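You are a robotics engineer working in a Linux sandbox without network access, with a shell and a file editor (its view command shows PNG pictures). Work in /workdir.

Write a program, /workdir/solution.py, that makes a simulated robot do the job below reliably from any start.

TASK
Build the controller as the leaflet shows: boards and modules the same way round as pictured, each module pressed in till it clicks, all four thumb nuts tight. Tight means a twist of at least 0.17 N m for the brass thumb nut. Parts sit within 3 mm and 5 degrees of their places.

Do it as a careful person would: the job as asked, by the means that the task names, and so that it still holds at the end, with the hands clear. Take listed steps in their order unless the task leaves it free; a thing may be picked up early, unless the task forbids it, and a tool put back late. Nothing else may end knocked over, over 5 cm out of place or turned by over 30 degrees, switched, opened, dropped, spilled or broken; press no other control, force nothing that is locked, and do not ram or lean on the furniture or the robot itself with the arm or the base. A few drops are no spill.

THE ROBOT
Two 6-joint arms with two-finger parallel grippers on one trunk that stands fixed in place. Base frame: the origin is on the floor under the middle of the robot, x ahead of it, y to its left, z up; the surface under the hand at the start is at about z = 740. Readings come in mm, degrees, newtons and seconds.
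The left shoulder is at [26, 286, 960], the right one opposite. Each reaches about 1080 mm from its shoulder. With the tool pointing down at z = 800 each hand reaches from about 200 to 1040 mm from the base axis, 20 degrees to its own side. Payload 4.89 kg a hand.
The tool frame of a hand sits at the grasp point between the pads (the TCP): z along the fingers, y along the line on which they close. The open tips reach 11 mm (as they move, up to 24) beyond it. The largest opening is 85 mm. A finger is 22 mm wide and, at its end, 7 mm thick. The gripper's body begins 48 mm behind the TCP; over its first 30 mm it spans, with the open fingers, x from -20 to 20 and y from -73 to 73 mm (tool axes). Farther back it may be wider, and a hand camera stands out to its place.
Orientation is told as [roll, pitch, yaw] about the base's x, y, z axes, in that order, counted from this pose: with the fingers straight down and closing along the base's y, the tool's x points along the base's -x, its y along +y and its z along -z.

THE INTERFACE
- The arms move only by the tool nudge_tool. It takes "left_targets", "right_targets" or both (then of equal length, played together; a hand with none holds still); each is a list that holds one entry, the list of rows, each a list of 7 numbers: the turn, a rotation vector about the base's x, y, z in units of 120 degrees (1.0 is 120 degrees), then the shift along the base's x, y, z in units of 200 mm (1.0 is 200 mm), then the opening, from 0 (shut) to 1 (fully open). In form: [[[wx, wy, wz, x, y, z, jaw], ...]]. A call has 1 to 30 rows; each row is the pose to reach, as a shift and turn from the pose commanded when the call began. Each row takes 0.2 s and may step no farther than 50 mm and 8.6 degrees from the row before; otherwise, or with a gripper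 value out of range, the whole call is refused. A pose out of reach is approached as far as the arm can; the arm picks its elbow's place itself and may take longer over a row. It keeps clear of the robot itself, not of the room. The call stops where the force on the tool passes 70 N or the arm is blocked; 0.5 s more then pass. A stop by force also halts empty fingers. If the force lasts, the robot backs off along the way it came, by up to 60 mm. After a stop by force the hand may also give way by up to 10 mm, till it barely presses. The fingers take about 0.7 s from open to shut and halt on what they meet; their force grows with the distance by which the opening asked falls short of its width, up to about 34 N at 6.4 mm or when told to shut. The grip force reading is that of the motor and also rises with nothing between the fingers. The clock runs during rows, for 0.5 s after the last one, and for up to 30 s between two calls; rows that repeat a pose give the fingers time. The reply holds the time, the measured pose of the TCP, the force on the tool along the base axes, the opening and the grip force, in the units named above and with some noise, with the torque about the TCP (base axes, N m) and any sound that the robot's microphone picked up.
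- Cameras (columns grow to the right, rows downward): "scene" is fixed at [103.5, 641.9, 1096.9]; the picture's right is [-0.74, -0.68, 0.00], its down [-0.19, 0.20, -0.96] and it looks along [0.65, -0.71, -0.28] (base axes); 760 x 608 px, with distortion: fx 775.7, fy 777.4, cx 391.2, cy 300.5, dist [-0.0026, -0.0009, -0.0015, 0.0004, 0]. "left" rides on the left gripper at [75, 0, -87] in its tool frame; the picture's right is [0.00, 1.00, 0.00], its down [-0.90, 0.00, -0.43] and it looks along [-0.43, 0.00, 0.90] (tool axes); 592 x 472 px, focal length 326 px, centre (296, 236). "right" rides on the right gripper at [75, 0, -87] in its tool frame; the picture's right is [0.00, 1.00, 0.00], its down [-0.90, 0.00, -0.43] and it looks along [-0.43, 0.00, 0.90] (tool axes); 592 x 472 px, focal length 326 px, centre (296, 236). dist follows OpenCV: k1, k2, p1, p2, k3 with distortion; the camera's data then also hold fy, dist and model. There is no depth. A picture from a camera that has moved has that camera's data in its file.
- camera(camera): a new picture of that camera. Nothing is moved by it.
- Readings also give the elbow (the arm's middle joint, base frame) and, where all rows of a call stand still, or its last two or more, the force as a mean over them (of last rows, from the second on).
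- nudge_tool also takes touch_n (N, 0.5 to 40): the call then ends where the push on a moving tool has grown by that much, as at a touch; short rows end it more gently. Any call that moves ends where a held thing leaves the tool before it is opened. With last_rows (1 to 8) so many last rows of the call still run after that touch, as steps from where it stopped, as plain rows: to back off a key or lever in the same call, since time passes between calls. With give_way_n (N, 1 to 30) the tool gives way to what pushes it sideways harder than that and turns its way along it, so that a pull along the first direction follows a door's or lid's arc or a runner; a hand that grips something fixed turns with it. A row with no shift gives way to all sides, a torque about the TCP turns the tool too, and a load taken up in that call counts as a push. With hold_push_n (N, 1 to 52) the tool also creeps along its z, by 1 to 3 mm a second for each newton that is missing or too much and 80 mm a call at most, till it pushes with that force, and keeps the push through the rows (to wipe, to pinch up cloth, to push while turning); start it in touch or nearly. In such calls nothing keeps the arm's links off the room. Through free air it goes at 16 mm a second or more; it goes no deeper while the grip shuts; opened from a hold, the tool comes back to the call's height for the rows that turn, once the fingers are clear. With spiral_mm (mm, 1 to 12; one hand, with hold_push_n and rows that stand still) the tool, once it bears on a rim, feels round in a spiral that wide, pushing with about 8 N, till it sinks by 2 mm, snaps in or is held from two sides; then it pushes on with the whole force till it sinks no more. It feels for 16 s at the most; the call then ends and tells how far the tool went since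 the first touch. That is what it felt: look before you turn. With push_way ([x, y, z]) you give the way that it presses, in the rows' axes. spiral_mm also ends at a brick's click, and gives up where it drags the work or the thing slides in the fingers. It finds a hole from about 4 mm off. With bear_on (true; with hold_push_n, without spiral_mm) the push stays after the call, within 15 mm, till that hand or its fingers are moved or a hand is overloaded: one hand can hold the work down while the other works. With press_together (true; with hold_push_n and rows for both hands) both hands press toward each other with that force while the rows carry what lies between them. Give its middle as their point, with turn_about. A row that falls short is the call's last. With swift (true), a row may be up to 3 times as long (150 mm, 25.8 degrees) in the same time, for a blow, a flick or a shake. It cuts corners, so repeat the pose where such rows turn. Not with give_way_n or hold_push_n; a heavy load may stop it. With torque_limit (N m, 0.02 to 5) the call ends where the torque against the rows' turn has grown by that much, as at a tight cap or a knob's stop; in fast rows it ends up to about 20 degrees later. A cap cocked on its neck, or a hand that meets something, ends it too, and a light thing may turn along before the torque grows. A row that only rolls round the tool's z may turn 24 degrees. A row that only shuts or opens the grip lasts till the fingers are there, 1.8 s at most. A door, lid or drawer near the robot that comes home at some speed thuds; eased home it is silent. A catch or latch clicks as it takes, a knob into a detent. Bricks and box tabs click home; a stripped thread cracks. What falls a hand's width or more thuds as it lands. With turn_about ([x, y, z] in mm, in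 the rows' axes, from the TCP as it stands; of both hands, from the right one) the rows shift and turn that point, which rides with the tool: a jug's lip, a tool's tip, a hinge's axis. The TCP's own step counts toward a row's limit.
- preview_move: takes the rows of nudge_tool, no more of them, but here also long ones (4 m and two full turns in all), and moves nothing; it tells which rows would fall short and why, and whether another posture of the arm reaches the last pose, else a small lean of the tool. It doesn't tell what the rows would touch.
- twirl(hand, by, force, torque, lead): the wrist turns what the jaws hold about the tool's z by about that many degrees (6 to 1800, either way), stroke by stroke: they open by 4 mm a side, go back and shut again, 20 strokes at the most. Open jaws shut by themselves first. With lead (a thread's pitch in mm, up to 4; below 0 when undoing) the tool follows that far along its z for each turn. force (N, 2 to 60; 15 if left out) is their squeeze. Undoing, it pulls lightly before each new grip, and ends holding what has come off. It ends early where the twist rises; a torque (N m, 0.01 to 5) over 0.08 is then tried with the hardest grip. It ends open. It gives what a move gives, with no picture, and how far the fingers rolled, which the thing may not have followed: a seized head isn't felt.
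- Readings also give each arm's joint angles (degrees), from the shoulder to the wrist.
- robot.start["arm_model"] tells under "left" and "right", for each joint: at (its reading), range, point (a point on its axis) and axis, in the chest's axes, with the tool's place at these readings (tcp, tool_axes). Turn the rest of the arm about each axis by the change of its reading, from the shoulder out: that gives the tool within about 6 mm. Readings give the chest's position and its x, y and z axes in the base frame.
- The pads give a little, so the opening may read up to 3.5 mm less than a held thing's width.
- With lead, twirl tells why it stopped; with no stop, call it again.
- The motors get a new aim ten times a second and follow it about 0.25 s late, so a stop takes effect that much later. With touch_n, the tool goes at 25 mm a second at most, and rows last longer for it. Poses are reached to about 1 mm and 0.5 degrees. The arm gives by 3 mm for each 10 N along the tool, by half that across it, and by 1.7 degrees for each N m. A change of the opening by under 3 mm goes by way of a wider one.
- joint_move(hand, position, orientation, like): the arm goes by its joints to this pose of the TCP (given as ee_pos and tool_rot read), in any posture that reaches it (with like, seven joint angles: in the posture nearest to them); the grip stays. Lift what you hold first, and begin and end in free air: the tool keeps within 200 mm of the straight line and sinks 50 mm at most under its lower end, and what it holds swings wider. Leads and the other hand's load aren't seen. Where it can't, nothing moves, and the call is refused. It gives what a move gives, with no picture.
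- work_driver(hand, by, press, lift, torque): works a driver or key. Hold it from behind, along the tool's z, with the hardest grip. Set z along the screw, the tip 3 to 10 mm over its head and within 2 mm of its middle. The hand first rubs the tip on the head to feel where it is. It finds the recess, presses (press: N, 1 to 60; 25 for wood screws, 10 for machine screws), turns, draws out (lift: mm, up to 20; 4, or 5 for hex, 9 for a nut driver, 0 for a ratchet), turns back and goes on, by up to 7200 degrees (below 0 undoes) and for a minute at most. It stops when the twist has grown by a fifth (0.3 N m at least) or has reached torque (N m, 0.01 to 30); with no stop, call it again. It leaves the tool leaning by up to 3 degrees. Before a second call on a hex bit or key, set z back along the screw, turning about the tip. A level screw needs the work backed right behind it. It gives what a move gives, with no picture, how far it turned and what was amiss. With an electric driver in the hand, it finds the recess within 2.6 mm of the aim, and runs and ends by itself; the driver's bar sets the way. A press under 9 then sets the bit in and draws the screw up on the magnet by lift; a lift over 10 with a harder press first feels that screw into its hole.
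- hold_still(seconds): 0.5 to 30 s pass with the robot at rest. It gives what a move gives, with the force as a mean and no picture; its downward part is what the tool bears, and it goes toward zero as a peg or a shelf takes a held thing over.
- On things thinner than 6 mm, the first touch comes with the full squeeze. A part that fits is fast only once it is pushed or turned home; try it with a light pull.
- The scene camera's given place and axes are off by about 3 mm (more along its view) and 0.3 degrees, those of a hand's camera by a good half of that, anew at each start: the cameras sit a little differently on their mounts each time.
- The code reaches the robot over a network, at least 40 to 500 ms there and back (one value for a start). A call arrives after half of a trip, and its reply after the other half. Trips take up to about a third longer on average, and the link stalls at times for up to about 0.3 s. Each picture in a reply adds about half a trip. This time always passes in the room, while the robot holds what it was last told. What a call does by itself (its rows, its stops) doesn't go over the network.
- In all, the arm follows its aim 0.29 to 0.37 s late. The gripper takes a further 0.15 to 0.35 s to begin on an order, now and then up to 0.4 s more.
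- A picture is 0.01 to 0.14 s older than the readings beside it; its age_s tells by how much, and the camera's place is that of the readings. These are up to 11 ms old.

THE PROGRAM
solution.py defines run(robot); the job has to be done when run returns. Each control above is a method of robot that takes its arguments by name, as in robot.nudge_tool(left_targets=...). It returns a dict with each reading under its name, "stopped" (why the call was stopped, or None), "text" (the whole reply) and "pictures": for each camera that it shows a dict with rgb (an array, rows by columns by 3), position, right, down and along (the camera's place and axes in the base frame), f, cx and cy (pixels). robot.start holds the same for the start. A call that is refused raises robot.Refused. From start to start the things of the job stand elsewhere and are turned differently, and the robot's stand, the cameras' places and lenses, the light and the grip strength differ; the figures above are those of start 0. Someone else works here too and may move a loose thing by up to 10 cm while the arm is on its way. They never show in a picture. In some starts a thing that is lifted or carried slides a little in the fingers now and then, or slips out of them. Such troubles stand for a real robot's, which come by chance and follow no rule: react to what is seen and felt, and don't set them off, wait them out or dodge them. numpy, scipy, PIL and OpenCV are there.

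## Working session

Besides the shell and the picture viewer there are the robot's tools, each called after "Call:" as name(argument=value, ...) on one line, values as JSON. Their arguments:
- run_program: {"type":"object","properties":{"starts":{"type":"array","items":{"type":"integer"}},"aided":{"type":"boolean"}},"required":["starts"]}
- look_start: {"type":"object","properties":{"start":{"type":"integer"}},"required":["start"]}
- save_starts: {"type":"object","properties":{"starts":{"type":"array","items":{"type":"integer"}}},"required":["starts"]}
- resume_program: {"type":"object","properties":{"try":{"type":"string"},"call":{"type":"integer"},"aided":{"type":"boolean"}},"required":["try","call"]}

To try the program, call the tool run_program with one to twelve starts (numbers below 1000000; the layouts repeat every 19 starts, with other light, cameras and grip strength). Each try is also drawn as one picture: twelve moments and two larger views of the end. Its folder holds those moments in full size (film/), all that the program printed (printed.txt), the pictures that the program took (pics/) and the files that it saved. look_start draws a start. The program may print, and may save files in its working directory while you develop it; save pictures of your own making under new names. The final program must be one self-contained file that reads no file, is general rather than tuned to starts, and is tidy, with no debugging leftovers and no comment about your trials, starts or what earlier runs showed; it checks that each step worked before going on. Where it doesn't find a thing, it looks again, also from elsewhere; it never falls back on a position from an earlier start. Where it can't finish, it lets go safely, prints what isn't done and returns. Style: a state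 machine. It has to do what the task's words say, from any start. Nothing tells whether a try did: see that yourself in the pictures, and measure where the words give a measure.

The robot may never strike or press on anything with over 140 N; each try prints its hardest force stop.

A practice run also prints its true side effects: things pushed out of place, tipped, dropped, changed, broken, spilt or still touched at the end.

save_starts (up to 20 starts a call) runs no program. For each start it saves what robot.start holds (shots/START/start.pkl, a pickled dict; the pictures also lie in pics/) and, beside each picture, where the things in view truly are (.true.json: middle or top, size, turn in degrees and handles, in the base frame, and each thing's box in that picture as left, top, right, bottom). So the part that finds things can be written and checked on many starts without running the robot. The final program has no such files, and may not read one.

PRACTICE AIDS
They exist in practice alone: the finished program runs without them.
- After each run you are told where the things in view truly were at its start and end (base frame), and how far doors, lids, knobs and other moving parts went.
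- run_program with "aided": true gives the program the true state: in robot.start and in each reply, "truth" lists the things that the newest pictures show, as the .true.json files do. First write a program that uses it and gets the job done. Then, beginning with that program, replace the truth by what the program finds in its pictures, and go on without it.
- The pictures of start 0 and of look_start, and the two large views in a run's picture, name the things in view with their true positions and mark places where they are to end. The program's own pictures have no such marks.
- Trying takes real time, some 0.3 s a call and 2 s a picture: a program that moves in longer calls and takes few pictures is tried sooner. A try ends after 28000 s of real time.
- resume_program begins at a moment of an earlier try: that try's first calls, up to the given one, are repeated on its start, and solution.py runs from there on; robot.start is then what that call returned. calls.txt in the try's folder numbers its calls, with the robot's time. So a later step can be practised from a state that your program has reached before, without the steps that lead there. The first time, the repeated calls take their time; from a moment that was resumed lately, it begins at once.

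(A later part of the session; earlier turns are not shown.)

View /workdir/v/lb.png

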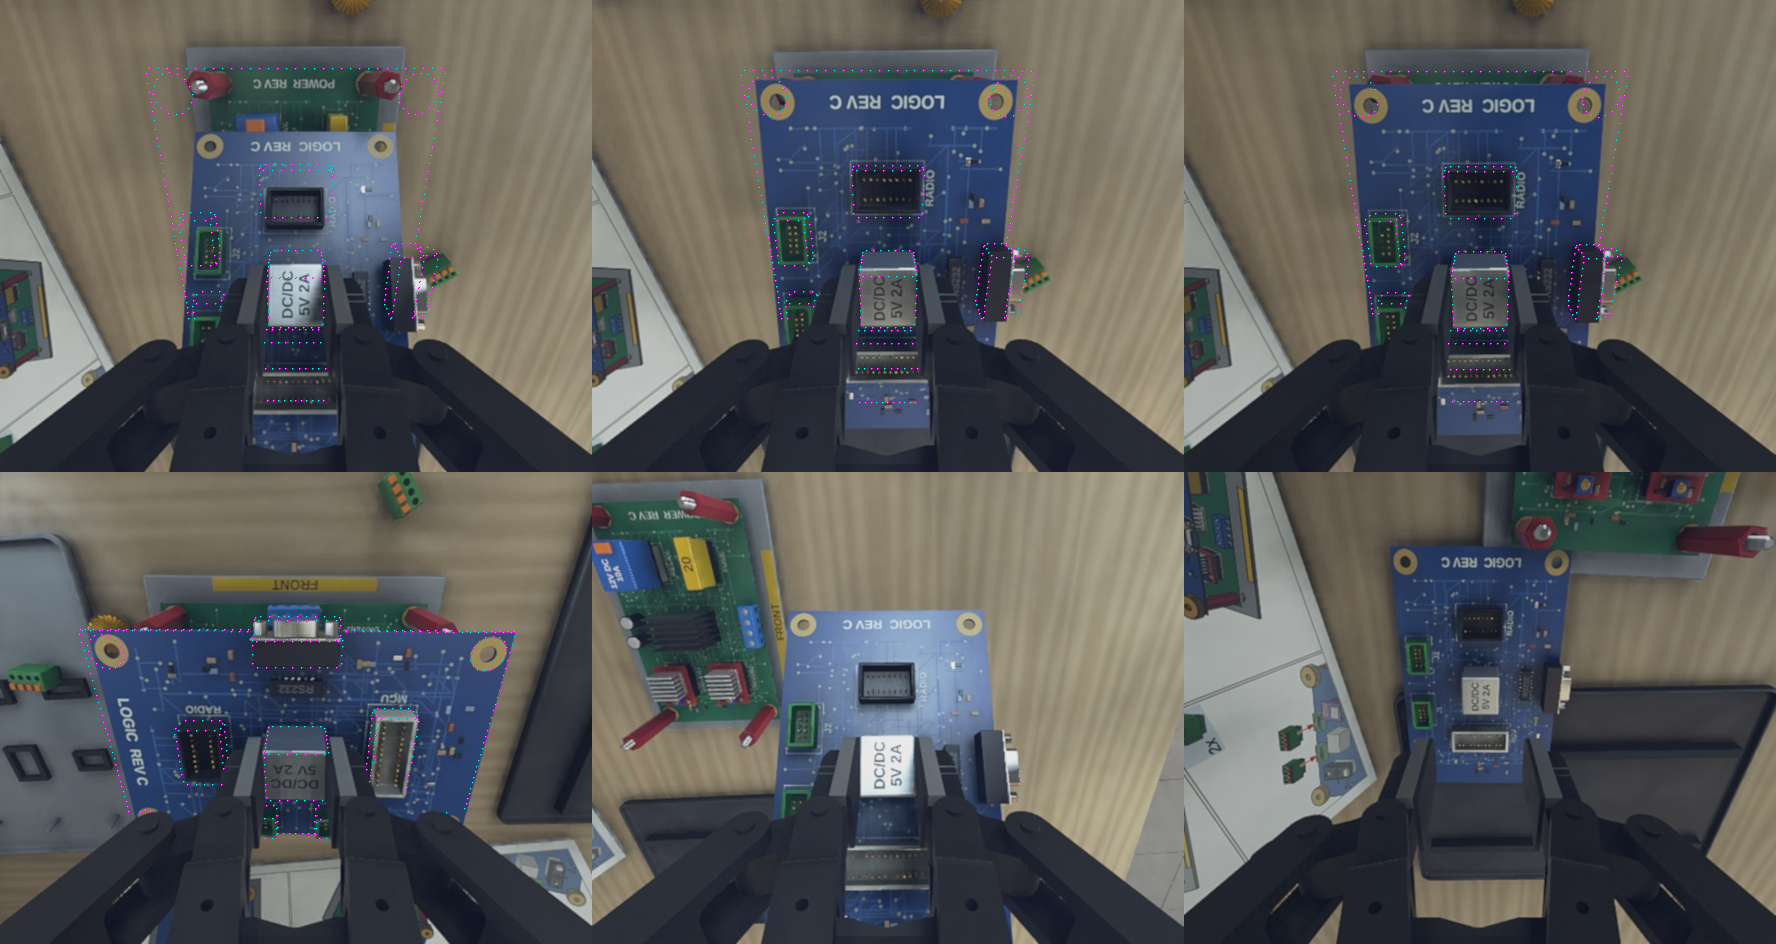

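```bash
cd /workdir; export OMP_NUM_THREADS=1; python -m dev.fin 031_start3058 735 880 | tr -d '\n' | sed 's/#/\n#/g; s/ [0-9]*:1\.[0-9]//g' | cut -c1-200;  n=$(grep twirl runs/031_start3059/calls.txt | tail -1 | cut -d' ' -f1); python -m dev.fin 031_start3059 $((n+55)) 800 | grep CAM | sed 's/CAM//; s/.png tool//' | paste - - - | cut -c1-170
```

```text
735:1.2 736:2.2 739:5.5 
#740 CAM 802_right.png tool [653.1 -33.  885.6] 741:2.0 
#742 CAM 804_right.png tool [649.5 -80.8 866.4] 748:2.2 750:7.0 751:2.0 752:2.2 
#757 CAM 820_right.png tool [647.8 -80.  875.6] 758:7.0 764T:65.1 765:5.4 770T:64.2 771:5.0 776T:68.1 777:4.4 782T:71.8 783:6.2 788T:63.6 789:6.3 794T:76.4 796:4.0 
#797 CAM 863_right.png tool [650.7 -81.  945.4] 798:2.4 
#799 CAM 865_right.png tool [ 674.9 -210.3  851.2] 800:4.3 
#801 CAM 867_right.png tool [700.3 -82.  898.2] 802:2.2 
#803 CAM 869_right.png tool [640.8 -80.2 875.3] 
#804 CAM 870_right.png tool [640.9 -80.2 875.3] 805:3.5 811T:68.7 812:3.5 814T:65.8 820T:62.5 826T:61.0 828:8.4 
#829 CAM 898_right.png tool [686.6 -63.3 852. ] 830:3.3 
#831 CAM 900_right.png tool [ 641.8 -124.8  811. ] 832:6.5 833:9.1 
#834 CAM 903_right.png tool [671.4 -59.2 850.8] 835:3.2 
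#836 CAM 905_right.png tool [ 664.3 -134.7  811.4] 837:10.6 842:2.2 846:3.8 
#847 CAM 916_right.png tool [460.   -6.1 790.6] 857:4.6 
#858 CAM 927_right.png tool [552.   46.8 826.9] 859:2.3 
#860 CAM 929_right.png tool [ 4.705e+02 -5.000e-01  8.065e+02] 861:2.7 866:2.2 869:5.3 
#870 CAM 939_right.png tool [651.7  26.5 884.9] 
#872 CAM 941_right.png tool [657.2  64.3 865.1] 878:2.3 880:6.8
#582  640_right [664.2  79.9 879.9]	#584  643_right [845.9 -55.3 839.7]	#586  645_right [790.6   4.5 816.8]
#598  657_right [705.8  52.8 944.2]	#600  659_right [729.4 -75.4 848.8]	#602  661_right [800.1 181.6 848.5]
#604  663_right [794.3 115.4 816.6]	#614  673_right [680.6  32.1 951.1]	#616  675_right [700.1  53.8 874.4]
#629  688_right [701.4  55.  880.2]	#631  690_right [771.9 -10.7 945.1]	#633  692_right [ 797.3 -141.8  849.4]
#636  695_right [771.  -10.5 944.1]	#638  697_right [742.6 -86.3 844.9]	#641  701_right [769.8  -9.6 944.2]
#643  703_right [669.7 -93.5 851. ]	#647  707_right [ 806.7 -115.8  928.5]	#650  710_right [663.8 -11.1 869.8]
#652  712_right [754.1  15.1 867.3]	#654  714_right [784.4 -33.1 804.2]	#665  725_right [414.3 -26.2 789.2]
#676  736_right [445.9  -9.5 841.1]	#678  738_right [ 4.584e+02 -4.000e-01  7.943e+02]	#689  749_right [513.  -38.8 787.8]
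#700  761_right [ 577.7 -112.3  831.1]	#702  763_right [528.1 -27.1 814.1]	#712  773_right [680.6  46.6 952.8]
#714  775_right [699.7  15.8 880. ]	#726  787_right [701.1  18.1 881.3]	
```

```bash
cd /workdir && cmp solution.py dev/final_v5.py && echo same && wc -l solution.py && python -c "
import ast,sys
t=ast.parse(open('solution.py').read())
print([ (n.names[0].name if isinstance(n,ast.Import) else n.module) for n in ast.walk(t) if isinstance(n,(ast.Import,ast.ImportFrom))])
print([n.name for n in t.body if isinstance(n,ast.FunctionDef) and n.name=='run'])
" && grep -n -i -E "truth|open\(|imwrite|pickle|np\.save|np\.load|debug|trial|start [0-9]|earlier run" solution.py | head -20; ls runs | tail -12; sed -n 1,40p solution.py
```

```text
same
1849 solution.py
['contextlib', 'functools', 'itertools', 'cv2', 'numpy', 'scipy.spatial', 'scipy.spatial.transform']
['run']
029_start3047
030_start3047
031_start3050
031_start3051
031_start3052
031_start3053
031_start3054
031_start3055
031_start3056
031_start3057
031_start3058
031_start3059
"""Builds the arm controller as its leaflet shows.

The hand cameras find the parts by their paints and measure them by their edges. A state machine
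(Builder, at the end of the file) works through the leaflet's steps:

    survey, calibrate, sweep          find the base, the walls and the parts
    approach, grasp, carry            fetch the next part and hold it over its seat
    press_in | slide_on | start_nut   fit a module, a board or spacer, or a nut
    set_down                          put a part on the table, to grasp it anew or to clear the way
    release, check                    let go, and see that the part sits at its place
    press_home | tighten, tick_off    get the click or the torque, and go on to the next step
    recover, look_nearby              after a setback, free the hand and find the part again
    finish                            let go of what is held and take the hands away
"""

import contextlib
import functools
import itertools

import cv2
import numpy as np
from scipy.spatial import ConvexHull
from scipy.spatial.transform import Rotation

# ---------------------------------------------------------------------------
# Geometry. Lengths are in mm, angles in degrees, poses are 4 x 4 matrices.
# ---------------------------------------------------------------------------

X, Y, Z = np.eye(3)


def unit(v):
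    return v / np.maximum(np.linalg.norm(v, axis=-1, keepdims=True), 1e-9)


def wrap(angle, period=360.0):
    return (angle + period / 2) % period - period / 2


def turn(axis, degrees):
```

```bash
cd /workdir && for d in runs/031_start30*; do echo "== $d"; tail -n 3 $d/printed.txt | cut -c1-200; done
```

```text
== runs/031_start3050
Setback in carry: stopped in row 7 (left hand): the held thing left the tool; the commanded pose is now the measured one
Setback in carry: stopped in row 18 (right hand): the held thing left the tool; the commanded pose is now the measured one
The controller is built.
== runs/031_start3051
Setback in approach: the driver is no longer where it was
The controller is built.
== runs/031_start3052
The controller is built.
== runs/031_start3053
Setback in approach: the spacer lies otherwise than it seemed
Setback in approach: the processor lies otherwise than it seemed
The controller is built.
== runs/031_start3054
Setback in approach: the nut is no longer where it was
Setback in start_nut: stopped in row 7 (right hand): the held thing left the tool; the commanded pose is now the measured one
The controller is built.
== runs/031_start3055
Setback in approach: the fuse lies otherwise than it seemed
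Setback in approach: the processor is no longer where it was
The controller is built.
== runs/031_start3056
Setback in approach: the relay is no longer where it was
Setback in approach: the spacer lies otherwise than it seemed
The controller is built.
== runs/031_start3057
Setback in carry: stopped in row 13 (right hand): the held thing left the tool; the commanded pose is now the measured one
Setback in approach: the nut lies otherwise than it seemed
The controller is built.
== runs/031_start3058
Setback in tighten: the nut does not get tight
Setback in approach: the nut lies otherwise than it seemed
The controller is built.
== runs/031_start3059
Setback in approach: no hand can get at the plug
Setback in approach: no hand can get at the plug
The controller is built.
```

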